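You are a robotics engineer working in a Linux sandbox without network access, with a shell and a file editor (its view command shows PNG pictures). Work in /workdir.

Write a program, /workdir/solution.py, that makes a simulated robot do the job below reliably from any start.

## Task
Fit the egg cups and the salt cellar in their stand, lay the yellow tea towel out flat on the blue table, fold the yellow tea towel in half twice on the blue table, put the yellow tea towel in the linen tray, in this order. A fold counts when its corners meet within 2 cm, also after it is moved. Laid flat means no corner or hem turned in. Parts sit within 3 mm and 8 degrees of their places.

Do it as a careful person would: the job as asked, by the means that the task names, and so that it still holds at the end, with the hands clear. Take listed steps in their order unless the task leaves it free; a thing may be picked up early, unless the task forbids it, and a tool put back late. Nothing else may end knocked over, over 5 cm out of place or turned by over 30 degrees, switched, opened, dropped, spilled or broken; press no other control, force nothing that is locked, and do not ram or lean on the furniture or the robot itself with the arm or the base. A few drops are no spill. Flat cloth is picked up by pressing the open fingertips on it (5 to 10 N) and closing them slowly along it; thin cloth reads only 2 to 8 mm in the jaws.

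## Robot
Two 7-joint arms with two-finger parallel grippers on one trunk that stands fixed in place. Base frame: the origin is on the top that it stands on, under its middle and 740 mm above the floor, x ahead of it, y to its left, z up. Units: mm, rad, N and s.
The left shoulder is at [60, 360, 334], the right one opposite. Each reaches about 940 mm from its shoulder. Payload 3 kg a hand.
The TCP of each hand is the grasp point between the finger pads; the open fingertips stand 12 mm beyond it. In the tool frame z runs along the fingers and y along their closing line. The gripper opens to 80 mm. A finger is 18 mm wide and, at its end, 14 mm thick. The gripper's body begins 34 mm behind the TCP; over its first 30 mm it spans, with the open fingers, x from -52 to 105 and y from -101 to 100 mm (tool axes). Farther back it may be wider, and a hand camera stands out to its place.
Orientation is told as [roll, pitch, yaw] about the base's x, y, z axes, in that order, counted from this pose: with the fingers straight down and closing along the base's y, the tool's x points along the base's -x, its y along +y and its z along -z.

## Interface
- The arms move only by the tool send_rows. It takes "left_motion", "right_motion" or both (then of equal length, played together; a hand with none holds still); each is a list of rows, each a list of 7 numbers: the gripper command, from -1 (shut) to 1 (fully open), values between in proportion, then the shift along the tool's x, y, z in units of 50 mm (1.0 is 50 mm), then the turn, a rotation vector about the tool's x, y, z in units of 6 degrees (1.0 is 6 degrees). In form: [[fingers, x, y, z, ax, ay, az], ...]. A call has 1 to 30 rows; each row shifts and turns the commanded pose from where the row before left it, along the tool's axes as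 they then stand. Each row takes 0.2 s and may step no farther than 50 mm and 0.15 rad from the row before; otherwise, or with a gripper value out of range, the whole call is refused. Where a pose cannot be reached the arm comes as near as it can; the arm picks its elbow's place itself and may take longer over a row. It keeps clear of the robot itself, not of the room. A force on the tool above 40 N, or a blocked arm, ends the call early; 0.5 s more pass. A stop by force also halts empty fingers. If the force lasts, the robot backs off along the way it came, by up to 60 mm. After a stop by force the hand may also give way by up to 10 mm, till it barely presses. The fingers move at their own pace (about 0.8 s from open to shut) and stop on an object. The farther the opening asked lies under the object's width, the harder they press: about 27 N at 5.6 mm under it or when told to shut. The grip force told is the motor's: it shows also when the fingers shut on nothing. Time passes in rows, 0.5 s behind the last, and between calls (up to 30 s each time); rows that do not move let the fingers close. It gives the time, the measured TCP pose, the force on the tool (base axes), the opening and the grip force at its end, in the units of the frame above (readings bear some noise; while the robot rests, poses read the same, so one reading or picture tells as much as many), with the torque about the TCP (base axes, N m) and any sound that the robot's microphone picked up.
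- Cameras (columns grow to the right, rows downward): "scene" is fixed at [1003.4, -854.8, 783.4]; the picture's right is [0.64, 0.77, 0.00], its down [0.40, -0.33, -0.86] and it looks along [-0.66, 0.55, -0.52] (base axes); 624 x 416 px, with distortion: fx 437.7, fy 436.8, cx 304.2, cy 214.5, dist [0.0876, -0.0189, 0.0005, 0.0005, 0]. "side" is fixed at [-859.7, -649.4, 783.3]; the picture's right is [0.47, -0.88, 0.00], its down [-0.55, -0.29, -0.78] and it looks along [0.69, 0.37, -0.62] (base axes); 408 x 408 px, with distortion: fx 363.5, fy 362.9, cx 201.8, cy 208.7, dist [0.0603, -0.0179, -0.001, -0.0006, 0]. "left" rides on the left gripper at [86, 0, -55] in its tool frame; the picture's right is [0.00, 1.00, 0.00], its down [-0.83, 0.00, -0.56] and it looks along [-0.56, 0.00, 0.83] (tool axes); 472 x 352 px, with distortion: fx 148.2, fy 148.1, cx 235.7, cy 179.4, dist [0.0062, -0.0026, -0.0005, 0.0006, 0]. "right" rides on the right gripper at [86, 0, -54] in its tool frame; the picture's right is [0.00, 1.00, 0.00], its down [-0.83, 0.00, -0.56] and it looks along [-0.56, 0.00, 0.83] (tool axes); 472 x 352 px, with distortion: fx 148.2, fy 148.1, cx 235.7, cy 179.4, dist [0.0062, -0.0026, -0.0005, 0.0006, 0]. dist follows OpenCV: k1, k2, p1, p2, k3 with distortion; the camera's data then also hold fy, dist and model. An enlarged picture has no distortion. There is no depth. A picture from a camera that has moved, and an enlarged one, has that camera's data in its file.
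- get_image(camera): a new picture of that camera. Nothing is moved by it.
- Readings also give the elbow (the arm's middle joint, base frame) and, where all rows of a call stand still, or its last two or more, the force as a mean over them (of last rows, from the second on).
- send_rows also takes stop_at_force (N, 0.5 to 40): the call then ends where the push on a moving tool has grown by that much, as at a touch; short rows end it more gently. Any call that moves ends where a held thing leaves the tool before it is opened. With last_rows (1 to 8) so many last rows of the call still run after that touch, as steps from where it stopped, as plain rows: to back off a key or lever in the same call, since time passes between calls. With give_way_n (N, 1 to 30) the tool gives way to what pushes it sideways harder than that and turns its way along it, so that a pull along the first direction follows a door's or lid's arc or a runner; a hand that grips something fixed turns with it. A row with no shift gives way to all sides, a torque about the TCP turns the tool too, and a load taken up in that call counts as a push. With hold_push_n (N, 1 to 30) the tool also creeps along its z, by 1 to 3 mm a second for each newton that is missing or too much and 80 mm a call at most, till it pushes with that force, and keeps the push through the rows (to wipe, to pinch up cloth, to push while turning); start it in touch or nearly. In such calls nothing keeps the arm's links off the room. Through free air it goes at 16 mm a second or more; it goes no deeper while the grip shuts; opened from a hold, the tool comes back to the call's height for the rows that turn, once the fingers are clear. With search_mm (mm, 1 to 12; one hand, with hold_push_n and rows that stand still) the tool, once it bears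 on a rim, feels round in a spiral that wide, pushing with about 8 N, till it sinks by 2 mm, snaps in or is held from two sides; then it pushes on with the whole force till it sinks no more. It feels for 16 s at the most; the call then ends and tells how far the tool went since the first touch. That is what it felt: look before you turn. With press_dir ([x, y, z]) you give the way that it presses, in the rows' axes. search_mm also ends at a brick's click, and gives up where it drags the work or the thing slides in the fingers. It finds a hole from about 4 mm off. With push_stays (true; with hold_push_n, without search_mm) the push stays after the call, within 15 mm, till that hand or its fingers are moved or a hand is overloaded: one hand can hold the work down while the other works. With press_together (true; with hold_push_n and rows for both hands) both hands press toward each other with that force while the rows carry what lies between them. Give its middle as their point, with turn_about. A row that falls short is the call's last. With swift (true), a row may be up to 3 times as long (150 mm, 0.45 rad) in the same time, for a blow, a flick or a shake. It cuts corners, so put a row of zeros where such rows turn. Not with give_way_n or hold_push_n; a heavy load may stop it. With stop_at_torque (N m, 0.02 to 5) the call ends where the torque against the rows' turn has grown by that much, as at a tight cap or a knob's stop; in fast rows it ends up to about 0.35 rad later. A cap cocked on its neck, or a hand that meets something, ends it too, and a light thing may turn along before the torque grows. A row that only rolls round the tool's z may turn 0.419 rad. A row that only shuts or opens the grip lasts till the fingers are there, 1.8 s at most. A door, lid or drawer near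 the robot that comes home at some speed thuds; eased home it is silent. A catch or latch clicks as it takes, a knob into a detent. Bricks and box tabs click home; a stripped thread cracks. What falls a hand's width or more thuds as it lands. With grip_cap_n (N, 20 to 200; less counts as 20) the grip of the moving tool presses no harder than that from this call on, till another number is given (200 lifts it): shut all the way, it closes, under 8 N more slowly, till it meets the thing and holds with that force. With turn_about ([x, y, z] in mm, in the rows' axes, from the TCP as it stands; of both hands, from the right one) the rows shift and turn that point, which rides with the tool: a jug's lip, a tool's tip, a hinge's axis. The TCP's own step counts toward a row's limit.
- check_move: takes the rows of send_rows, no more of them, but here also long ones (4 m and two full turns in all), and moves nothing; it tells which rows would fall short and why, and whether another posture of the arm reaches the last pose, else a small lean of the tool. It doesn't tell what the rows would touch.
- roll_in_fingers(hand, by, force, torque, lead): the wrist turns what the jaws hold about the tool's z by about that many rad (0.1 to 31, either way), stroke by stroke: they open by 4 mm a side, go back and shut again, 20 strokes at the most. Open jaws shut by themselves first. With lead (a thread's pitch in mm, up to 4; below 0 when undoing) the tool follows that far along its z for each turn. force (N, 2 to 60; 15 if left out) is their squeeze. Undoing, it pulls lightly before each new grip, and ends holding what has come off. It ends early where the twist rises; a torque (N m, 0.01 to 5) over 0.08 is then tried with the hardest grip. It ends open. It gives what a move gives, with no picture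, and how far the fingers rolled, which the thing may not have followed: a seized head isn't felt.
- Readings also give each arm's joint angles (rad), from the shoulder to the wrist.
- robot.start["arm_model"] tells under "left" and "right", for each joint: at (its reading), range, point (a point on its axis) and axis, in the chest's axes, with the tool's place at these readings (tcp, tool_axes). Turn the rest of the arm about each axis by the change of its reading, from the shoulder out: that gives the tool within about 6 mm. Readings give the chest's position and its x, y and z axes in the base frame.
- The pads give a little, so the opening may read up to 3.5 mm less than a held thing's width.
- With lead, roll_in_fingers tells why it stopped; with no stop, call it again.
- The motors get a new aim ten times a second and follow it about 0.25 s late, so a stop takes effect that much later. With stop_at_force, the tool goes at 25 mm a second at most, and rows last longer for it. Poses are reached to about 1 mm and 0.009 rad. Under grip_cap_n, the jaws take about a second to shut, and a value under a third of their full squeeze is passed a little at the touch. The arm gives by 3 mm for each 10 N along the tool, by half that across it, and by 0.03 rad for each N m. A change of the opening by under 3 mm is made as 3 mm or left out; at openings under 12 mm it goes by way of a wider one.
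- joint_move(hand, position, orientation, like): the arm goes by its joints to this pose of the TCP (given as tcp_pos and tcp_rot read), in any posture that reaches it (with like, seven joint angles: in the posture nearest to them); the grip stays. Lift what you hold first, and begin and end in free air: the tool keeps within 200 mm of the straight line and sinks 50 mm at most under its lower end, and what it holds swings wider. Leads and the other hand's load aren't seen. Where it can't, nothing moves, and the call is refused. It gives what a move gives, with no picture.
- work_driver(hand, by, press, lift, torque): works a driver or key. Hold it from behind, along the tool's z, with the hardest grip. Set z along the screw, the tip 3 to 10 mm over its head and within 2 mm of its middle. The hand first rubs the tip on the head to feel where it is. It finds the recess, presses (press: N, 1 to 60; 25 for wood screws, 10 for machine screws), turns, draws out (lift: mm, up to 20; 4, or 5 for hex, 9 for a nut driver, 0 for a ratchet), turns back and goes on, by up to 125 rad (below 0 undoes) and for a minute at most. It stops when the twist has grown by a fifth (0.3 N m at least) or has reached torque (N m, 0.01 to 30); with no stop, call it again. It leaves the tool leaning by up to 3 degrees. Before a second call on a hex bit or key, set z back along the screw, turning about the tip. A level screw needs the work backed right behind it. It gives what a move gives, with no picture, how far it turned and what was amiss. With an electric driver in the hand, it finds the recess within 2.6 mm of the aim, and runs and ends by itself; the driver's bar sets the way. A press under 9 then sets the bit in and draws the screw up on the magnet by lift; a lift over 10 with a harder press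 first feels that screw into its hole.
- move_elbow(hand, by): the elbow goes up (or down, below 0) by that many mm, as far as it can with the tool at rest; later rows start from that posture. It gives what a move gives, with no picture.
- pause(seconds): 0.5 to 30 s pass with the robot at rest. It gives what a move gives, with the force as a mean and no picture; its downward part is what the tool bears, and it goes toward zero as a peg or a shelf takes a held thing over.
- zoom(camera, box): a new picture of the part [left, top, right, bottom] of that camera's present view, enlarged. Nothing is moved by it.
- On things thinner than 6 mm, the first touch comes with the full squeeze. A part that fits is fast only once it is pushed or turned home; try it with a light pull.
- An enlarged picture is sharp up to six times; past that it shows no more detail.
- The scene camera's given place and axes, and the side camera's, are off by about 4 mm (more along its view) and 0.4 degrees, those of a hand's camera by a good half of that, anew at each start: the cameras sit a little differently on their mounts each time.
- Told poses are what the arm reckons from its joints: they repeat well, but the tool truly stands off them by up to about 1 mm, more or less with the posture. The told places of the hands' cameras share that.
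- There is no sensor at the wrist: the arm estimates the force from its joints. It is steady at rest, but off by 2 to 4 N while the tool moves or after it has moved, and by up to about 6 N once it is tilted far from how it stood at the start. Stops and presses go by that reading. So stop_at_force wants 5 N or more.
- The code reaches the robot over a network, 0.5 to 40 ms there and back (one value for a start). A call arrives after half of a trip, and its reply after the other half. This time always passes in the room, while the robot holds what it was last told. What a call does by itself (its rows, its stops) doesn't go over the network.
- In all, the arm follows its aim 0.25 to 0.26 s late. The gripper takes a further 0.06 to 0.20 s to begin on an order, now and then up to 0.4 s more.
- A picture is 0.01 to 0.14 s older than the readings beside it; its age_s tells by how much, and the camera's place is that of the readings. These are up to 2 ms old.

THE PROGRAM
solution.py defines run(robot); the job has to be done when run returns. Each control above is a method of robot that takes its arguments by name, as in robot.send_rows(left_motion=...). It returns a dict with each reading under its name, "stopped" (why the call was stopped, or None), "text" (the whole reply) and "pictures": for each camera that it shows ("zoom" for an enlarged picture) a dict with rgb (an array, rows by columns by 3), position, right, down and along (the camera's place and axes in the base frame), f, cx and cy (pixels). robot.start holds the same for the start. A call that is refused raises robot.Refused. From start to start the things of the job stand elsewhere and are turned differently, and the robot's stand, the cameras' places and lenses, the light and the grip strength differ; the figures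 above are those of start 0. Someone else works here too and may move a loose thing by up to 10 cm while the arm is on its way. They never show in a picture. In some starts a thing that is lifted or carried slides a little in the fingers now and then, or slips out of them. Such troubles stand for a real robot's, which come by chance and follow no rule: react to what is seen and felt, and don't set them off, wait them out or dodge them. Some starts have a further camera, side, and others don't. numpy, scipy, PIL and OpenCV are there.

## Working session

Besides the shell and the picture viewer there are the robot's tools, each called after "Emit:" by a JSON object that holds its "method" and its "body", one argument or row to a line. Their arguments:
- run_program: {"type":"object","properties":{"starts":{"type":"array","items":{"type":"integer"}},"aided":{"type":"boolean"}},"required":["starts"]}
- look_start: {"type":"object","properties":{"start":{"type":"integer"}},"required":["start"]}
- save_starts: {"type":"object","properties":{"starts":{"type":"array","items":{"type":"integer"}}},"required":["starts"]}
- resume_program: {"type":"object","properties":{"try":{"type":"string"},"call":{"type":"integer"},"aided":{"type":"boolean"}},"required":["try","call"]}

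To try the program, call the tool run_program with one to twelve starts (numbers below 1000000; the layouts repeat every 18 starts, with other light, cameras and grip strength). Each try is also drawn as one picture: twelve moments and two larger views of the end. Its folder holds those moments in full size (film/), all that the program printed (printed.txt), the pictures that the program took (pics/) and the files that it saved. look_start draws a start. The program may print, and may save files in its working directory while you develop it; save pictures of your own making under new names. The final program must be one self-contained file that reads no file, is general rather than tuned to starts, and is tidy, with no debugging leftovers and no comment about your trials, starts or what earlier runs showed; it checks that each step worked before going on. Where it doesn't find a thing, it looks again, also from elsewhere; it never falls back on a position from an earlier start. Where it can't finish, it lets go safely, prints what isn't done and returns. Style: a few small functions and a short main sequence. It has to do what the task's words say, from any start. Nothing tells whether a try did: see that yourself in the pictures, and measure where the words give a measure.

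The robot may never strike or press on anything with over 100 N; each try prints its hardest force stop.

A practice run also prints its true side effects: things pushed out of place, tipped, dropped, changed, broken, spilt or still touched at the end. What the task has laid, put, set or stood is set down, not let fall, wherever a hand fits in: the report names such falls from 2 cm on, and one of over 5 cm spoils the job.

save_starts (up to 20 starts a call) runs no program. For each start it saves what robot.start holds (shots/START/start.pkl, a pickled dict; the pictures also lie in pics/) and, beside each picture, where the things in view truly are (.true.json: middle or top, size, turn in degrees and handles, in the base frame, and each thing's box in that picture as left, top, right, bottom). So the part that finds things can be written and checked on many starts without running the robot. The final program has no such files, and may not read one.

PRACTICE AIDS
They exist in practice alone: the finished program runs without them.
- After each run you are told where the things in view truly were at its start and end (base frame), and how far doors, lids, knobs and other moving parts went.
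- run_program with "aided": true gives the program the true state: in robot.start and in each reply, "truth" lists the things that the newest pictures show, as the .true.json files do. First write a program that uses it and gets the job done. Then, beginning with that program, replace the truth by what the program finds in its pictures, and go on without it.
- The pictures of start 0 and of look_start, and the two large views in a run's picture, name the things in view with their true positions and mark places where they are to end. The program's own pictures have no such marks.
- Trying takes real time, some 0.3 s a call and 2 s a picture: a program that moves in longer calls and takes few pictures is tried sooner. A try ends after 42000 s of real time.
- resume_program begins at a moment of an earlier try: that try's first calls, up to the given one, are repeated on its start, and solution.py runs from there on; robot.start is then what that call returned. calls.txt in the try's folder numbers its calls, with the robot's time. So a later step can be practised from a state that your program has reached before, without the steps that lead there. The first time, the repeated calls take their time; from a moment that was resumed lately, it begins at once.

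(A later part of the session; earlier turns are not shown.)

```bash
cd /workdir/dev; cat parts/e2_parts.py
```

```text
# ---------------------------------------------------------------- seeing the cups and the salt cellar

def probe(view, grid, floor, offsets):
    """The colours at points set off from a grid: away from the camera, to its left and up. Also, where all are seen."""
    away = unit(grid - view.position[:2])[..., None, :]
    offsets = np.asarray(offsets, float)
    points = grid[..., None, :] + away * offsets[:, :1] + across(away) * offsets[:, 1:2]
    colour, seen = view.sample(lifted(points, floor + offsets[:, 2]))
    return colour, seen.all(-1)


def rings(radii, z, angles):
    return np.vstack([lifted(radius * heading(angles), z) for radius in radii])


def evenly(scores):
    """The mean of scores, less something for their being uneven."""
    return np.maximum(0, scores.mean(-1) - scores.std(-1) / 2)


def cup_score(view, grid, floor):
    """How much each point looks like the place of an egg cup: a white rim that is darker within."""
    colour, seen = probe(view, grid, floor, rings((17.5, 21.5, 26), 52, np.arange(12) * np.pi / 6))
    inner, rim, outer = np.split(colour, 3, axis=-2)
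    paler = np.tanh(np.minimum(rim[..., 0] - inner[..., 0], length((rim - outer)[..., :2])) / 0.2)
    return np.where(seen, evenly(paler) * (abs(rim[..., 1:].mean(-2)).max(-1) < 0.4), np.nan)


def salt_score(view, grid, floor):
    """How much each point looks like the place of the salt cellar: a barrel, bluer than the table, under a metal cap."""
    barrel = [(-14, 0, 33), (-13, 0, 43), (-12, 0, 51), (-10, 7, 48), (-10, -7, 48), (-11, 8, 38), (-11, -8, 38)]
    beside = [(0, v, z) for v in (-19, 19) for z in (22, 32, 42)]
    foot_and_cap = [(-19, 0, 0), (-16, 9, 0), (-16, -9, 0), (-11, 0, 62), (-9, 6, 61), (-9, -6, 61)]
    colour, seen = probe(view, grid, floor, barrel + beside + foot_and_cap)
    around = colour[..., 7:, 1].reshape(*seen.shape, 4, 3).mean(-1).min(-1, keepdims=True)
    around = np.minimum(around, np.percentile(view.colour[..., 1], 20) + 0.1 + 0.3 * (floor > 0))
    return np.where(seen, np.tanh((around - colour[..., :7, 1]).mean(-1) / 0.3), np.nan)


def flanks(outline, out):
    """Points that far outside a part's outline: along it from its foot, to the side, and toward the camera."""
    return np.array([(z, side * (radius + out), 0.0) for z, radius in outline for side in (-1, 1)])


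def hoop(z, radius):
    """Such points round the side of a part that faces the camera."""
    return np.insert(radius * heading(np.pi / 2 + np.linspace(-0.9, 0.9, 5)), 0, z, axis=1)


def contrast(first, second, enough):
    return np.tanh(length((first - second)[..., :2] * [0.5, 1.0]) / enough)


def warmer(first, second):
    return np.tanh((first - second)[..., 1] / 0.35)


def lying_cup_score(colours):
    """How much the colours at such points look like an egg cup: a white bowl with a blue band, and a foot."""
    outline = ((3, 15.5), (25, 16), (31, 19), (37, 20.5))
    inner = colours(flanks(outline, -4))
    edges = contrast(inner, colours(flanks(outline, 4)), 0.25) * (abs(inner[..., 1]) < 0.5)
    return evenly(edges) * np.maximum(0, warmer(colours(hoop(37, 20.5)), colours(hoop(44.5, 22))).mean(-1))


def lying_salt_score(colours):
    """How much the colours at such points look like the salt cellar: a blue barrel that ends in a grey dome."""
    outline = ((4, 12.5), (18, 14), (32, 14.5), (52, 11.5))
    inner = colours(flanks(outline, -3.5))
    barrel = evenly(warmer(colours(flanks(outline, 3.5)), inner)) * (inner[..., 1].mean(-1) < -0.35)
    foot = warmer(*[colours([(z, 0, -12), (z, 0, 12)]).max(-2) for z in (-3, 3)])
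    neck = warmer(colours(hoop(61, 11)), colours(hoop(53, 11.5))).mean(-1)
    dome = contrast(*[colours(lifted(radius * heading(np.linspace(-1.2, 1.2, 7)) + [59, 0])) for radius in (8, 14)], 0.15)
    return barrel * 0.2 * (1 + foot + neck + 2 * evenly(dome))


def axis_of(lie):
    """The axis of a part that lies. A lie is its middle, the heading from its foot to its top, and the rise of that."""
    return lifted(heading(lie[..., 3]) * np.cos(lie[..., 4:]), np.sin(lie[..., 4]))


@dataclasses.dataclass(eq=False)
class Kind:
    """A kind of part: how it is told and how surely, where it is gripped, its radii, and how it comes to lie."""
    name: str
    score: object
    lying_score: object
    doubt: float
    height: float
    grip: float
    opening: float
    radius: float
    foot: float
    hole: float
    lying_height: float
    lying_rise: float

    def find(self, views, grid, floor):
        """The points of a grid where such a part stands in all the views that show them; the plainest first."""
        maps = np.array([self.score(view, grid, floor) for view in views])
        found = []
        for view, scores in zip(views, np.nan_to_num(maps)):
            while scores.max() > 0.45:
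                near = length(grid - grid.reshape(-1, 2)[scores.argmax()])
                weights = np.maximum(0, scores - 0.85 * scores.max()) * (near < 15)
                xy = (grid * weights[..., None]).sum((0, 1)) / weights.sum()
                support = np.nanmean([scores.max(), *maps[:, near < 12].max(-1)])
                if support > 0.45:
                    found.append((support - length(xy - view.position[:2]) / 3000, xy))
                scores[near < 46] = 0
        return [xy for _, xy in sorted(found, key=lambda sighting: -sighting[0])]

    def rate(self, view, lies):
        """How much a view shows such a part in these lies; NaN where it cannot tell."""
        axis = axis_of(lies)
        side = unit(np.cross(axis, lies[..., :3] - view.position))
        frame = np.stack([axis, side, np.cross(axis, side)], -2)

        def colours(points):
            colour, seen = view.sample(lies[..., None, :3] + (np.array(points) - [self.height / 2, 0, 0]) @ frame)
            return np.where(seen[..., None], colour, np.nan)

        return self.lying_score(colours)

    def find_lying(self, views, grid, floor):
        """The lies in which such a part shows at points of a grid; the plainest first."""
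        middles = lifted(grid, floor + self.lying_height)
        busy = ndimage.morphological_gradient(top_view(views, middles)[0][..., 1], 9) > 0.3
        lies = np.stack([lifted(lifted(middles, turn), self.lying_rise) for turn in YAWS], -2)
        maps = np.zeros((len(views), *lies.shape[:-1]))
        maps[:, busy] = [self.rate(view, lies[busy]) for view in views] if busy.any() else 0
        scores = ndimage.maximum_filter(np.nan_to_num(maps), (1, 3, 3, 1)).sum(0) / np.maximum(np.isfinite(maps).sum(0), 2)
        found = []
        while scores.max() > (0.22 if self is CUP else 0.3):
            found.append(lies.reshape(-1, 5)[scores.argmax()])
            scores[length(grid - found[-1][:2]) < 36] = 0
        return found

    def fit_lying(self, views, guess):
        """The lie, near a guess or its reverse, that fits the views best, and how plainly it shows in them."""
        lies = guess + np.outer((0, np.pi), (0, 0, 0, 1, 0))
        for spread in (1.0, 0.6, 0.4, 0.25, 0.15, 0.08):
            lies = RANDOM.choice(lies, 8000) + RANDOM.normal(size=(8000, 5)) * spread * [10, 10, 6, 0.3, 0.3]
            scores = np.nan_to_num([self.rate(view, lies) for view in views]).mean(0)
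            lies = lies[np.argsort(-scores)[:50]]
        return np.median(lies[np.cos(lies[:, 3] - lies[0, 3]) > 0], axis=0), scores.max()


CUP = Kind("an egg cup", cup_score, lying_cup_score, doubt=4.5, height=52.0, grip=45.0, opening=66.0,
           radius=24.0, foot=16.0, hole=17.5, lying_height=19.0, lying_rise=0.12)
SALT = Kind("the salt cellar", salt_score, lying_salt_score, doubt=7.0, height=70.0, grip=62.0, opening=52.0,
            radius=16.0, foot=12.5, hole=14.0, lying_height=14.0, lying_rise=-0.08)
STAND_TOP, HOLE_FLOOR = 16.0, 8.0
OUTLOOKS = [("right", 0.0), ("right", -0.9), ("right", 1.2), ("left", 0.0), ("left", 0.5), ("right", 0.5), ("right", -0.45)]


def round_edge(view, guess, reach, z, radius, spread, weights=None):
    """The middle of a round edge, told from its side toward the camera: by any change, or by these weights of colour."""
    grid = lattice(guess - reach, guess + reach, reach / 24)
    colour, _ = probe(view, grid, z, rings((radius - 0.5, radius + 0.5), 0, np.pi + np.linspace(-spread, spread, 25)))
    change = np.subtract(*np.split(colour, 2, axis=-2))
    scores = np.tanh((length(change[..., :2]) if weights is None else change @ weights) / 0.15).mean(-1)
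    return grid.reshape(-1, 2)[ndimage.gaussian_filter(scores, 1).argmax()]


def square(xy, reach, z):
    return lifted(xy + QUARTERS * reach, z)


def holes_of(stand, kind):
    centre, angle = stand
    return centre + turned(QUARTERS * 40 if kind is CUP else np.zeros((1, 2)), angle)


def nearest(points, xy):
    return points[np.argmin(length(points - xy))]


class Part:
    """A part that stands on a floor of some height or, with a lie, has fallen over."""

    def __init__(self, kind, xy, floor=0.0, lie=None):
        self.kind, self.xy, self.floor, self.lie = kind, xy, floor, lie

    def along(self, z):
        """The point of its axis that far from its foot."""
        if self.lie is None:
            return lifted(self.xy, self.floor + z)
        return self.lie[:3] + (z - self.kind.height / 2) * axis_of(self.lie)

    def balls(self):
        radius = self.kind.radius
        return np.array([(*self.along(z), radius) for z in (radius, self.kind.height + 3 - radius)])


class Setting:
    """The stand and the parts that sit in it, stand elsewhere or have fallen over, as far as the views show them."""

    def __init__(self, table, views, salt_seated):
        def on_table(points):
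            return (inside(table.of(points), 0, 0, TABLE_HALF) > 5) & (inside(table.of(points), *table.tray, TRAY_HALF) < -20)

        def add(candidates, count):
            for part in candidates:
                apart = all(length(part.xy - p.xy) > 35 + 8 * (part.lie is not None and part.kind is p.kind) for p in parts)
                if sum(p.kind is part.kind for p in parts) < count and (on_table(part.xy) or self.on_stand(part.xy)) and apart:
                    parts.append(part)

        *self.stand, plain = STAND.find(views, lambda points, _: on_table(points))
        grid = table.at(lattice((-260, -625), (400, 200), 2.0))
        self.parts = parts = [Part(SALT, self.stand[0], HOLE_FLOOR)] if salt_seated and not self.lacks_salt(views) else []
        add(self.standing(CUP, views, grid), 4)
        if len(views) > 2:
            add(self.lying(CUP, views, grid[::2, ::2]), 4)
            add(self.lying(SALT, views, grid[::2, ::2]), 1)
        add(self.standing(SALT, views, grid), 1)
        self.whole = plain > 0.3 and len(parts) == 5

    @property
    def seated(self):
        return [p for p in self.parts if p.floor == HOLE_FLOOR]

    @property
    def fallen(self):
        return [p for p in self.parts if p.lie is not None]

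    @property
    def loose(self):
        return [p for p in self.parts if p.floor != HOLE_FLOOR and p.lie is None]

    def lacks_salt(self, views):
        scores = np.array([salt_score(view, lattice(self.stand[0] - 8, self.stand[0] + 9, 1.0), HOLE_FLOOR) for view in views])
        return np.isfinite(scores).any() and np.nanmax(scores) < -0.42

    def on_stand(self, points):
        return inside(points, *self.stand, STAND.half) > 0

    def standing(self, kind, views, grid):
        for xy in kind.find(views, grid, HOLE_FLOOR * self.on_stand(grid)[..., None]):
            in_hole = length(holes_of(self.stand, kind) - xy).min() < kind.doubt + 4
            yield Part(kind, xy, HOLE_FLOOR + 3 * (kind is SALT) if in_hole else STAND_TOP * self.on_stand(xy))

    def lying(self, kind, views, grid):
        return [Part(kind, lie[:2], lie=lie) for lie in kind.find_lying(views, grid, STAND_TOP * self.on_stand(grid))]

    def others(self, part=None):
        return [p for p in self.parts if p is not part]

    def things(self, but=None):
        return [p.balls() for p in self.others(but)]

    def hole_for(self, part):
        """The free hole that is nearest to a part on the stand, else to the right arm's foot; or None."""
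        free = [hole for hole in holes_of(self.stand, part.kind) if all(length(hole - p.xy) > 38 for p in self.others(part))]
        return nearest(np.array(free), part.xy if part.floor else SHOULDER["right"][:2]) if free else None


def survey_parts(rig, table, attempt, salt_seated):
    """Looks at the parts from more and more sides, till all are found. Only a close look tells if the salt sits well."""
    field = [(x, y) for x in (-150 - 50 * bool(attempt), 380) for y in (-600, 150 * bool(attempt))]
    field, views = lifted(table.at(field)), []
    for k in np.roll(range(len(OUTLOOKS)), attempt // 2):
        hand, turn = OUTLOOKS[k]
        foot = table.of(SHOULDER[hand])
        spot = foot + 310 * heading(angle_of(np.array([100.0, -200.0]) - foot) + turn)
        rest(rig, table, OTHER[hand])
        if hover(rig, table, hand, spot, 380, angle_of(table.of(SHOULDER["right"]) - spot)):
            views.append(look(rig, hand, field))
            setting = Setting(table, views, salt_seated)
            if setting.whole and (not attempt or not setting.loose or len(views) > 2):
                return setting
    return Setting(table, views + fixed_views(rig, field), salt_seated)
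```

```bash
cd /workdir/dev; cat parts/e3_fit.py
```

```text
# ---------------------------------------------------------------- fitting the parts in their stand

PITCHES = np.array([0.0, 0.2, -0.2, 0.4, -0.4, 0.6, -0.6, 0.8, -0.8, -1.0])
FITTING_PITCHES = 4
NEAREST_HOLE = 160.0
STAND_LIMIT = np.array([320.0, -298.0])
SURVEYS = 16
# Where a hole is sought in turn: ahead of where the camera sees it, and to the left of that.
NUDGES = [(0, 0), (1.7, 0), (-1.7, 0), (0.5, 1.6), (0.5, -1.6), (3.2, 0), (-3.2, 0)]
LYING_GRIP = 43.0
# For taking a part that lies: whether the hand's camera looks toward its top (1) or its foot (-1), and the hand's pitch.
LYING_TAKES = list(itertools.product((1, -1), (0.4, 0.25, 0.0, -0.4, -0.8)))


class Reach:
    """A way for a hand to come down on a point: its pose there, its posture above, and what that costs."""

    def __init__(self, hand, low, joints, cost, anew):
        self.hand, self.low, self.joints, self.cost, self.anew = hand, low, joints, cost, anew

    def approach(self, rig, table):
        """Brings the hand above the point, with another heading if the first will not do. Tells whether it could."""
        rest(rig, table, OTHER[self.hand])
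        for _ in range(3):
            if travel(rig, table, self.hand, self.joints):
                self.low[3] = wrap(self.low[3], rig.aim[self.hand][3])
                if rig.can({self.hand: [self.low]}):
                    return True
                table.failed_poses.append(self.low)
            self.shun(table)
            other = self.anew()
            if other.cost > self.cost + 45:
                break
            self.low, self.joints = other.low, other.joints
        return False

    def shun(self, table):
        table.shunned[self.hand] = table.shunned[self.hand][-7:] + [self.joints]


def backed(low):
    """A pose above another, from which the fingers point at it."""
    return shifted(low, dz=80.0) - np.concatenate([85 * axes_of(low)[..., :2, 2], 0 * low[..., 2:]], -1)


def straight(low):
    return [shifted(low, dz=80.0), low, backed(low)]


def slanting(low):
    return [backed(low), low - np.pad(25 * axes_of(low)[..., 2], ((0, 0), (0, 3))), low]


def sideways(low):
    return [low + np.pad(80 * across(heading(low[:, 3])), ((0, 0), (0, 4))), low]


def fan(xy, z, pitches):
    return np.array([[pitched(xy, z, yaw, pitch) for yaw in YAWS] for pitch in pitches])


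def alike(poses, other):
    return (length((poses - other)[:, :3]) < 9) & (abs(axes_of(poses) - axes_of(other)).max((1, 2)) < 0.1)


def reaches(rig, table, hand, rows, things, path=straight, margin=24.0):
    """For each row of poses, the best way for a hand to come to one of them by that kind of path."""
    low = rows.reshape(-1, 6)
    space = Space(table, hand, rest_posture(table, OTHER[hand]), things)
    joints, costs = space.best_postures(np.stack(path(low), 1), margin)
    costs += np.nan_to_num(abs(joints[:, 6] - joints_of(rig, hand)[6]) + joints[:, 0] ** 4 / 2) + 15 * length(low[:, 4:])
    costs += 1.5 * (low[:, 2] - low[:, 2].min()) + 70 * sum(alike(low, failed) for failed in table.failed_poses[-10:])
    best = costs.reshape(len(rows), -1).argmin(1) + np.arange(len(rows)) * rows.shape[1]
    return [Reach(hand, low[k].copy(), joints[k], costs[k], lambda row=row: reaches(rig, table, hand, row[None], things, path, margin)[0])
            for k, row in zip(best, rows)]


def come_to(rig, table, rows, things, path=straight):
    """Brings whichever hand is fittest to the beginning of a reach, and tells that; or None."""
    options = sorted((r for hand in HANDS for r in reaches(rig, table, hand, rows, things, path)), key=lambda r: r.cost)
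    return next((r for r in options if r.cost < 160 and r.approach(rig, table)), None)


def free_spot(table, setting, part):
    """A bare place on the table that both hands reach with ease."""
    grid = lattice((100, -200), (320, 200), 10.0).reshape(-1, 2)
    others = [p.xy for p in setting.others(part)] + [*holes_of(setting.stand, CUP)]
    room = np.minimum(length(grid[:, None] - table.of(others)).min(1), 30 - inside(grid, *table.tray, TRAY_HALF))
    return table.at(grid[np.argmin(length(grid - [200, -50]) + 5 * np.maximum(0, 130 - room))])


def standing_moves(rig, table, setting, part, hole):
    """Ways to take a part and bring it to a hole or, if that is too awkward, to a free spot; each with its cost."""
    kind, things, spot = part.kind, setting.things(part), free_spot(table, setting, part)
    for hand in HANDS:
        idle = 8 * (length(joints_of(rig, hand) - rest_posture(table, hand)) < 0.2)
        takes = reaches(rig, table, hand, fan(part.xy, part.floor + kind.grip, PITCHES), things, slanting)
        if hole is not None:
            puts = reaches(rig, table, hand, fan(hole, HOLE_FLOOR + kind.grip, PITCHES[:FITTING_PITCHES]), things)
            yield from ((take.cost + put.cost + idle, take, put, True) for take, put in zip(takes, puts))
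        if length(spot - part.xy) > 40:
            puts = reaches(rig, table, hand, fan(spot, kind.grip, PITCHES), things)
            yield from ((take.cost + put.cost + idle + 40, take, put, False) for take, put in zip(takes, puts))


def slab(centre, angle, half, top):
    """Balls that cover the top of a low, rectangular thing."""
    return lifted(lifted(centre + turned(lattice(12 - half, half, 27.0).reshape(-1, 2), angle), top - 18), 19.0)


def fallen_moves(rig, table, setting, part):
    """Ways to take a part that lies and to stand it on a free spot or, if that is too awkward, to lay it there."""
    (*xy, z), (turn, rise), spot = part.along(LYING_GRIP), part.lie[3:], free_spot(table, setting, part)
    things = [balls + [0, 0, 6, 4] for balls in setting.things(part)]
    things += [slab(*setting.stand, STAND.half, STAND_TOP), slab(table.at(table.tray[0]), table.tray[1] + table.angle, TRAY_HALF, 30.0)]
    plans = [(1.47, LYING_GRIP, 0, [0.0]), (part.kind.lying_rise, 24.0, 60, [0.0]), (rise, 24.0, 80, [-0.75, -0.4, 0.4, 0.75])]
    for hand, (final_rise, height, detour, skews) in itertools.product(HANDS, plans):
        rows = [[pitched(xy, max(z, least), turn + skew + np.pi * (side < 0), pitch) for least in (17.0, STAND_TOP + 15) for skew in skews]
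                for side, pitch in LYING_TAKES]
        takes = reaches(rig, table, hand, np.array(rows), things, slanting, 10.0)
        pitches = [pitch + side * (final_rise - rise) for side, pitch in LYING_TAKES]
        puts = reaches(rig, table, hand, fan(spot, height, pitches), things, straight, 10.0)
        yield from ((take.cost + put.cost + detour, take, put, False) for take, put in zip(takes, puts))


def look_closely(rig, hand, part, reach):
    """Where a part stands, if it is still within that reach of where it was seen."""
    view = look(rig, hand, square(part.xy, reach + 45, 30))
    found = part.kind.find([view], lattice(part.xy - reach, part.xy + reach, 0.6), part.floor)
    if not found:
        raise Trouble(f"{part.kind.name} is no longer where it was")
    return found[0]


def take_part(rig, part, reach):
    hand, low, high = reach.hand, reach.low, rig.aim[reach.hand]
    if part.lie is None:
        low[:2] = part.xy = look_closely(rig, hand, part, 28.0)
    rig.opening[hand] = part.kind.opening if part.lie is None else CUP.opening
    rig.go({hand: [shifted(low, *(-45 * axes_of(low)[:, 2]))]}, step=16.0)
    if rig.move({hand: [low]}, stop_at_force=10.0) and rig.aim[hand][2] > low[2] + 5:
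        raise Trouble(f"the fingers met something on their way to {part.kind.name}")
    rig.grip([hand], 0.0)
    withdraw(rig, hand, [shifted(low, dz=14), high])
    check_part(rig, hand)


def check_part(rig, hand):
    if rig.width(hand) < 15 or not rig.holds(hand):
        raise Trouble("the part is not in the fingers")


def release_part(rig, hand, kind):
    """Opens the fingers and takes them up along their own line."""
    low = rig.aim[hand] = rig.measured(hand)
    rig.grip([hand], min(rig.width(hand) + 12, kind.opening))
    withdraw(rig, hand, [shifted(low, dz=24), backed(low)])


def set_down(rig, hand, kind, low):
    """Lowers a part till it stands on whatever is under it."""
    rig.move({hand: [shifted(low, dz=14)]}, step=24.0, stop_at_force=12.0)
    rig.move({hand: [shifted(low, dz=-6)]}, step=3.0, stop_at_force=6.0)
    release_part(rig, hand, kind)


def refit_stand(rig, hand, setting):
    view = look(rig, hand, square(setting.stand[0], 90, STAND_TOP))
    centre, angle, plain = STAND.fit([view], *setting.stand)
    if plain < 0.25 or length(centre - setting.stand[0]) > 18:
        raise Trouble("the stand is no longer where it was")
    setting.stand = centre, angle
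    return view


def seat_part(rig, setting, kind, reach):
    """Brings the foot of the part over its hole, by seeing the two together, and lowers it in."""
    hand, low, hang = reach.hand, reach.low, kind.grip
    view = refit_stand(rig, hand, setting)
    hole = round_edge(view, nearest(holes_of(setting.stand, kind), low[:2]), 6.0, STAND_TOP, kind.hole, 2.2, [-1.0, 0.0, 0.0])
    tcp = rig.measured(hand)
    offset = round_edge(look(rig, hand, square(tcp[:2], 30, tcp[2] - hang)), tcp[:2], 8.0, tcp[2] - hang, kind.foot, 1.3) - tcp[:2]
    offset -= 0.75 * heading(low[3]) + 1.8 * low[4:]
    for nudge in NUDGES:
        above = np.r_[hole - offset, STAND_TOP + hang + 10, low[3:]]
        if rig.move({hand: [above]}, step=5.0, stop_at_force=12.0) and rig.aim[hand][2] > above[2] + 4:
            raise Trouble("something is in the way over the hole")
        check_part(rig, hand)
        hole = round_edge(look(rig, hand, square(hole, 30, STAND_TOP)), hole, 3.0, STAND_TOP, kind.hole, 1.2, [-1.0, 0.0, 0.0])
        aim = np.r_[hole - offset + turned(nudge, low[3]), STAND_TOP + hang + 3, low[3:]]
        rig.go({hand: [aim]}, step=4.0)
        rig.aim[hand] = rig.measured(hand)
        rig.move({hand: [aim, shifted(aim, dz=HOLE_FLOOR - STAND_TOP - 3.5)]}, step=2.0, stop_at_force=6.0)
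        if rig.measured(hand)[2] - hang < HOLE_FLOOR + 3.5:
            setting.parts.append(Part(kind, nearest(holes_of(setting.stand, kind), hole), HOLE_FLOOR))
            return release_part(rig, hand, kind)
    raise Trouble(f"{kind.name} does not go into its hole")


def move_part(rig, table, setting, part, moves):
    """Carries out the best of such moves that has a free way. Tells whether there was one."""
    for cost, take, put, direct in sorted(moves, key=lambda move: move[0])[:14]:
        space = Space(table, take.hand, rest_posture(table, OTHER[take.hand]))
        if cost < 200 and space.way(take.joints, put.joints) and take.approach(rig, table):
            break
    else:
        return False
    hand, kind = take.hand, part.kind
    try:
        take_part(rig, part, take)
        if not put.approach(rig, table):
            raise Trouble(f"the arm cannot bring {kind.name} to its place")
        check_part(rig, hand)
        if direct:
            setting.parts.remove(part)
            seat_part(rig, setting, kind, put)
            return True
    except Trouble:
        if rig.holds(hand) and take.approach(rig, table):
            set_down(rig, hand, kind, take.low)
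        table.failed_poses.append(take.low)
        take.shun(table)
        put.shun(table)
        raise
    set_down(rig, hand, kind, put.low)
    part.xy, part.floor = put.low[:2], 0.0
    return True


def pick_up_fallen(rig, table, setting, part):
    """Sees from two places whether a part lies, and how; if so, takes it to a free spot. Tells whether it did."""
    reach = come_to(rig, table, backed(fan(part.xy, 70.0, (0.0, -0.3, -0.6))), setting.things(), sideways)
    if reach:
        rig.grip([reach.hand], 80.0)
        views = [look(rig, reach.hand, square(part.xy, 70, 20))]
        rig.go({reach.hand: [reach.low]})
        views.append(look(rig, reach.hand, square(part.xy, 70, 20)))
        grid = lattice(part.xy - 39, part.xy + 40, 1.5)
        for cup in setting.standing(CUP, views, grid):
            if part.kind is CUP and all(length(cup.xy - p.xy) > 25 for p in setting.others(part)):
                part.xy, part.floor, part.lie = cup.xy, cup.floor, None
                return False
        guesses = [p.lie for p in [part] + setting.lying(part.kind, views, grid[::2, ::2]) if p.lie is not None]
        lie, plain = max((part.kind.fit_lying(views, guess) for guess in guesses[:2]), key=lambda fit: fit[1], default=(None, 0.0))
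        if plain < 0.35 or abs(lie[4]) > 0.8:
            reach.shun(table)
            return False
        part.xy, part.lie = lie[:2], lie
    return part.lie is not None and move_part(rig, table, setting, part, fallen_moves(rig, table, setting, part))


def ease_stand(rig, table, setting):
    """Draws the stand a little aside, if its holes are too near an arm's foot or if it is in the towel's way."""
    (centre, angle), shifts = setting.stand, lattice((-110, -110), (111, 111), 2.0).reshape(-1, 2)
    nearness = NEAREST_HOLE - length(holes_of(setting.stand, CUP) + shifts[:, None] - SHOULDER["right"][:2]).min(1)
    faults = np.c_[length(shifts), nearness, length(table.eased + shifts) - 42, table.of(centre + shifts) - STAND_LIMIT]
    shift = shifts[np.argmin(np.maximum(0, faults) @ [1, 3, 5, 10, 10])]
    if length(shift) < 8 or setting.seated:
        return
    for part in setting.loose:
        if inside(part.xy, centre + shift, angle, STAND.half) > -(35 if part.kind is CUP else 75):
            move_part(rig, table, setting, part, standing_moves(rig, table, setting, part, None))
    point = centre + 42 * heading(wrap(angle, angle_of(shift), np.pi / 2))
    reach = come_to(rig, table, fan(point, STAND_TOP + 13, [0.0]), setting.things())
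    if reach:
        hand = reach.hand
        refit_stand(rig, hand, setting)
        rig.opening[hand] = 0.0
        rig.go({hand: [shifted(reach.low, dz=3)]}, step=16.0)
        rig.press({hand: 3.0})
        rig.move({hand: [shifted(rig.aim[hand], *shift)]}, step=4.0)
        drawn = (rig.measured(hand) - reach.low)[:2]
        rig.rise([hand], 110, step=24.0)
        rig.grip([hand], CUP.opening)
        setting.stand, table.eased = (centre + drawn, angle), table.eased + drawn
        refit_stand(rig, hand, setting)


def fit_parts(rig, table, setting):
    """Fits the parts that stand about: the cups first, and beginning with those nearest to the stand."""
    ease_stand(rig, table, setting)
    for _ in range(10):
        parts = sorted(setting.loose, key=lambda p: (-p.floor, p.kind is SALT, length(p.xy - setting.stand[0])))
        if not any(move_part(rig, table, setting, p, standing_moves(rig, table, setting, p, setting.hole_for(p))) for p in parts):
            return


def fill_stand(rig, table):
    """Works on the parts, and looks at them anew, till all of them sit in their stand."""
    setting = None
    for attempt in range(SURVEYS):
        try:
            setting = survey_parts(rig, table, attempt, setting and any(p.kind is SALT for p in setting.seated))
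            if len(setting.seated) == 5:
                table.stand, table.obstacles = setting.stand, np.vstack([table.obstacles, *setting.things()])
                table.shunned = {h: [] for h in HANDS}
                return
            doubtful = [part for part in setting.loose if part.kind is SALT and attempt]
            if not any(pick_up_fallen(rig, table, setting, part) for part in setting.fallen + doubtful):
                fit_parts(rig, table, setting)
        except (Trouble, ValueError, IndexError) as trouble:
            print("Looking again, because", trouble)
            for hand in HANDS:
                if rig.aim[hand][2] < 120:
                    with contextlib.suppress(Trouble):
                        release_part(rig, hand, CUP)
    raise Trouble("not all the parts sit in their stand")
```

```bash
cd /workdir/dev; cat t111.py | cut -c1-260 | head -70; python3 t111.py | tail -40; ls ../runs | tail -30; ls ../runs/097_start288
```

```text
import numpy as np
D={272:([474,-502,94],[[438,-544],[510,-458],[516,-539],[431,-466]],[474,-501],[[230,291,11],[226,290,6],[227,285,7],[230,283,8]]),
273:([219,-231,-122],[[163,-245],[232,-287],[273,-219]],[219,-232],[[450,488,6],[458,477,12],[448,480,10],[447,484,7]]),
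274:([448,-540,171],[[481,-585],[414,-495],[494,-508],[403,-574]],[448,-541],[[220,159,12],[207,163,6],[207,155,7],[214,152,10]]),
275:([254,-287,-54],[[309,-297],[245,-344],[198,-280],[262,-231]],[253,-287],[[500,379,10],[498,383,8],[495,388,6],[505,381,13]]),
276:([472,-443,-95],[[515,-407],[428,-479],[435,-399],[508,-486]],[471,-443],[[236,251,15],[231,249,17],[224,250,7],[236,254,17]]),
277:([240,-250,-89],[[279,-209],[200,-292],[282,-291],[199,-210]],[240,-249],[[459,352,13],[448,356,6],[448,355,7],[456,349,9]]),
278:([482,-436,75],[[511,-485],[435,-465],[532,-408],[455,-387]],[482,-436],[[182,151,16],[177,155,6],[173,148,8],[183,145,10]]),
279:([244,-245,65],[[297,-227],[263,-299],[191,-264],[224,-192]],[244,-245],[[568,449,21],[567,446,6],[562,447,7],[564,446,18]]),
280:([204,-231,62],[[257,-214],[150,-249],[186,-177],[220,-286]],[204,-231],[[499,446,8],[499,445,12],[504,452,15],[500,446,6]]),
281:([462,-537,-145],[[452,-593],[406,-529],[518,-547],[473,-482]],[463,-537],[[225,208,12],[227,208,6],[226,203,7],[225,201,9]]),
282:([236,-270,59],[[223,-216],[181,-284],[249,-326],[291,-256]],[236,-271],[[426,372,8],[429,369,11],[432,377,20],[426,377,6]]),
283:([510,-508,-167],[[540,-459],[479,-556],[559,-537],[461,-479]],[511,-508],[[219,225,11],[216,226,7],[214,221,9],[216,218,9]])}
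for s,(st,c,sa,t) in D.items():
    a=np.radians(st[2]); R=np.array([[np.cos(a),np.sin(a)],[-np.sin(a),np.cos(a)]]); H=st[:2]+np.array([(1,1),(1,-1),(-1,1),(-1,-1)])*40@R
    t=np.array(t,float); print(s,'cups',[round(float(np.linalg.norm(H-p,axis=1).min()),1) for p in c],'salt %.1f'%np.linalg.norm(np.array(sa)-st[:2]),'G %.0f'%np.linalg.norm(t[:,None]-t,axis=2).max())
272 cups [1.3, 1.7, 0.7, 1.2] salt 1.0 G 9
273 cups [1.5, 0.9, 1.3] salt 1.0 G 15
274 cups [0.8, 1.1, 1.3, 1.1] salt 1.0 G 15
275 cups [1.4, 1.1, 1.9, 0.9] salt 1.0 G 14
276 cups [0.5, 0.8, 0.9, 0.5] salt 1.0 G 16
277 cups [0.4, 1.5, 2.1, 0.8] salt 1.0 G 14
278 cups [0.7, 2.1, 1.0, 1.3] salt 0.0 G 12
279 cups [1.4, 0.9, 0.4, 0.7] salt 0.0 G 15
280 cups [1.2, 1.5, 1.5, 1.1] salt 0.0 G 12
281 cups [0.3, 1.8, 0.3, 1.4] salt 1.0 G 8
282 cups [1.1, 0.3, 1.3, 0.3] salt 1.0 G 15
283 cups [1.0, 1.0, 1.4, 1.4] salt 1.0 G 8
095_start260
095_start261
095_start262
095_start263
095_start267
095_start271
096_start272
096_start273
096_start274
096_start275
096_start276
096_start277
096_start278
096_start279
096_start280
096_start281
096_start282
096_start283
097_start284
097_start285
097_start286
097_start287
097_start288
097_start289
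097_start291
097_start293
097_start295
097_start297
097_start298
097_start300
calls.txt
film
film.png
pics
printed.txt
solution.py
```

```bash
cd /workdir/dev; cat build.sh; cat clothdev.py; cat trace.py; cat e41.py; cat e30.py; cat cupdev.py | head -60
```

```text
#!/bin/bash
cd /workdir/dev; cat parts/*.py devlib.py "$@" > ../solution.py; (cd /tmp; python3 -c "import runpy; runpy.run_path('/workdir/solution.py'); print('loads')"); date
def true_tray(T):
    if 'linen tray inside' not in Dev.truth: return np.r_[T.tray]
    t=Dev.truth['linen tray inside'][0]; return np.r_[T.of(t['top']),wrap(np.radians(t["yaw"])-T.angle+np.pi/2,T.tray[1] if T.tray else 0.7,np.pi)]
def sizes(p): c=p.corners; return S([length(c[i]-c[i-1]) for i in range(4)])
def w_survey(p,rig,T,hands=HANDS,*a,**k):
    c=tc()
    if len(hands)<2: return
    if p.area>.62*TOWEL.prod():
        k=[np.argmin(length(c[:,:2]-x)) for x in p.corners]; log('corners',S(c))
        rep('F#%d'%Dev.n,'z'+S(c[k,2]),'off'+S(length(c[k,:2]-p.corners)),'tip'+S(length(p.tips-p.corners)),'m%d'%p.misfit(TOWEL),'FLAT'*bool(p.is_flat()))
    else: rep('sv#%d'%Dev.n,'A%.2f'%(p.area/TOWEL.prod()),*([sizes(p),'m%d'%min(p.misfit(TWICE_FOLDED),p.misfit(ONCE_FOLDED))] if 'fold' in Dev.tag or 'load' in Dev.tag else []))
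watch('survey',w_survey)
watch('pinch',lambda r,rig,T,spots,*a,**k: rep('p'+Dev.tag.replace('pinch_','')[:3],*['%s%s/%d'%(h[0],rig.width(h),rig.state[h+'_grip_force']) if rig.width(h)>1.2 else h[0]+'X' for h in spots]))
watch('stretch',lambda r,*a: rep('span',int(r)))
_pt=pinch_tip
def pinch_tip(rig,T,h,p,tip,*a):
    log('tip',S(tip)); rep('e%d a%d'%(length(tc()[:,:2]-tip).min(),np.degrees(p.angles[length(p.edge-tip).argmin()]))); return _pt(rig,T,h,p,tip,*a)
watch('pinch_tip'); watch('stroke',lambda r,*a: rep('ramp' if len(a)<6 else 'in')); watch('lay_out',lambda *a: rep('out'))
watch('see_tray',lambda r,rig,T: log('tray',S(np.r_[T.tray]*[1,1,57.3]),'err',F1((np.r_[T.tray]-true_tray(T))*[1,1,57.3])))
watch('slide_tray',lambda r,rig,T,*a: rep('tray #%d'%Dev.n,S(true_tray(T)*[1,1,57.3])))
watch('check_cameras',lambda r,rig,T: rep('cam',*[F1(rig.camera_error[h]) for h in HANDS]))
def w_pm(rig,T,p):
    c=tc()[:,:2]; m=[(c[i]+c[i-1])/2 for i in range(4)]; log('mid err',F1(nearest(np.array(m),p.near)-p.near),F1(nearest(np.array(m),p.far)-p.far)); return _pm(rig,T,p)
_pm=pinch_middle; pinch_middle=w_pm
def close_ups(rig,T,tag):
    old=Dev.tag; Dev.tag=tag; c=tc()
    m=c.mean(0)[:2]; h=min(HANDS,key=lambda h: length(T.of(rig.aim[h])-m))
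    if rig.aim[h][2]>200: look(rig,h,square(T.at(m),50,8))
    Dev.tag=old
_fo=fold_once
def fold_once(rig,T,p):
    try: return _fo(rig,T,p)
    finally: rep('FOLD1',S(sorted(eval(gaps()))[:2])); log(S(tc()))
watch('load_tray',lambda r,rig,T: (snap(rig,'loaded',T.tray[0],0,220),0))
for n in 'fetch_towel hold_corners choose_flap lay_out_by_flap pinch_corners pinch_middle take_right_edge hang_over_edge grip_edge fold_once fold_again drop_towel'.split(): watch(n)
_rd=relay_by_diagonal
def relay_by_diagonal(rig,T,p,s): rep('DIAG',s[0]); return _rd(rig,T,p,s)
watch('relay_by_diagonal')
watch('flatten',lambda r,rig,*a,**k: snap(rig,'flat'))
_ft=find_table
def find_table(rig): Dev.table=_ft(rig); return Dev.table
_c2=Rig.call
def traced(self,name,**k):
    r=_c2(self,name,**k)
    if getattr(Dev,'trace',0) and name=='send_rows': log('   C',S(tc()))
    return r
Rig.call=traced
def print(*a): rep('P#%d'%Dev.n,*a)
_fs=fill_stand
def fill_stand(rig,T):
    try: _fs(rig,T)
    except Trouble as e: rep('PARTS FAILED'); T.stand=true_stand(); rest(rig,T,'left')
SURVEYS=11
def stack(): c=tc(); c=c[np.argsort(c[:,2])]; return 'G%d x%s y%s z%s'%(max(eval(gaps())),S(c[:,0]-c[0,0]),S(c[:,1]-c[0,1]),S(c[:,2]))
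_fo2=fold_once
def fold_once(rig,T,p):
    Dev.trace=1
    try: return _fo2(rig,T,p)
    except Trouble: Dev.trace=0; raise
_fa2=fold_again
def fold_again(rig,T,p):
    try: p=_fa2(rig,T,p)
    except Trouble: Dev.trace=0; raise
    finally: rep('F2',stack())
    return p
watch('draw_to_edge'); watch('twice_folded',lambda r,*a: Dev.tag=='load_tray' and rep('DR',stack(),S(r.corners[[0,3]])))
watch('load_tray',lambda *a: (setattr(Dev,'trace',0),rep('LD',stack())))
class Enough(BaseException): pass
_c3=Rig.call
def capped(self,name,**k):
    if Dev.n>=CAP: rep('CAP'); raise KeyError('cap')
    return _c3(self,name,**k)
Rig.call=capped; CAP=800
ROUNDS=4
watch('towel_in_tray',lambda p,v,T: rep('intray',sizes(p),'m%d'%p.misfit(TWICE_FOLDED),'curl'+S(p.curls),S(p.points.min(0)),S(p.points.max(0))))
watch('empty_tray')
def _ck(r,rig,T):
    rep('CHECK',stack()); c=tc().mean(0); old=Dev.tag; Dev.tag='loose'; look(rig,'left',square(T.at(c[:2]+[-35,35]),75,10)); Dev.tag=old
watch('check_tray',_ck)
_run=run
@guarded
def run(robot):
    _run(robot); rig=Rig(robot); snap(rig,'end',Dev.table.tray[0],0,220); tell('END',gaps(),'t',int(Dev.time))
_dc=Rig.call
def dc(self,name,**k):
    r=_dc(self,name,**k); Dev.time=r.get('t',getattr(Dev,'time',0)); return r
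Rig.call=dc
watch('take_right_edge',lambda r,rig,*a: rep('grips',rig.width('left'),rig.width('right')))
def truth_of(kind): return np.array([t['centre'] for t in Dev.truth['banded egg cup' if kind is CUP else 'blue salt cellar']])
def true_stand(): t=Dev.truth['egg cup stand'][0]; return np.array(t['centre'][:2]),np.radians(t['yaw'])
def perr(kind,xy): P=truth_of(kind)[:,:2]; return (nearest(P,xy)-xy)
def F1(a): return str(np.round(np.asarray(a,float),1).tolist()).replace(' ','')
def w_sp(st,rig,T,*a):
    rep('survey #%d t%d'%(Dev.n,rig.state['t']),st.whole,'stand',S(st.stand[0]-true_stand()[0]),'seated',len(st.seated),*['%s%d'%(('c' if p.kind is CUP else 's')+'L'*(p.lie is not None),length(perr(p.kind,p.xy))) for p in st.loose+st.fallen])
watch('survey_parts',w_sp)
watch('look_closely',lambda r,rig,h,p,reach: log('close',F1(perr(p.kind,r)),F1(r-p.xy)))
watch('take_part',lambda r,rig,p,re: log('took',re.hand,'cost',int(re.cost),'w',rig.width(re.hand)))
watch('round_edge',lambda r,v,g,reach,z,rad,*a: log('edge',rad,F1(r-g),'true',F1(nearest(holes_of(true_stand(),CUP if rad>15 else SALT),r)-r if z==STAND_TOP else perr(CUP if rad>15 else SALT,r))))
watch('refit_stand',lambda r,rig,h,st: log('refit',F1(st.stand[0]-true_stand()[0]),F1(np.degrees(wrap(st.stand[1]-true_stand()[1],0,np.pi/2)))))
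def w_seat(r,rig,st,kind,re):
    P=truth_of(kind); k=np.argmin(length(P[:,:2]-re.low[:2])); rep('seat #%d'%Dev.n,re.hand[0],'p%.1f'%length(re.low[4:]),len(st.seated),'off %.0f z%d'%(length(holes_of(true_stand(),kind)-P[k,:2]).min(),P[k,2]))
watch('seat_part',w_seat)
watch('set_down',lambda r,rig,h,kind,low: rep('set_down #%d'%Dev.n,h[0],'p%.1f'%length(low[4:])))
watch('ease_stand',lambda r,rig,T,st: log("eased",T.eased))
_mp=move_part
def move_part(rig,T,st,part,moves):
    moves=sorted(moves,key=lambda m:m[0]); log('options',[(t.hand[0],round(length(t.low[4:]),1),round(length(p.low[4:]),1),int(min(t.cost,999)),int(min(p.cost,999)),d) for c,t,p,d in moves[:6]])
    r=_mp(rig,T,st,part,moves)
    if not r: rep('no move',S(T.of(part.xy)))
    return r
watch('move_part'); watch('pick_up_fallen')
_fl=Kind.fit_lying
def fit_lying(self,V,g):
    l,s=_fl(self,V,g); t=min(Dev.truth['banded egg cup' if self is CUP else 'blue salt cellar'],key=lambda t:length(t['centre']-l[:3]))
    rep('lie',self.name[-3:],S(Dev.table.of(l)),'%.2f'%s,'err',S(l[:3]-t['centre']),'h%d'%np.degrees(wrap(l[3]-np.radians(t['yaw']+90),0,np.pi)),'rise %d/%d'%(np.degrees(l[4]),90-t['tilt'])); return l,s
Kind.fit_lying=fit_lying
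watch('travel',lambda r,*a: r or log('NO WAY'))
def print(*a): rep('P#%d'%Dev.n,*a)
```

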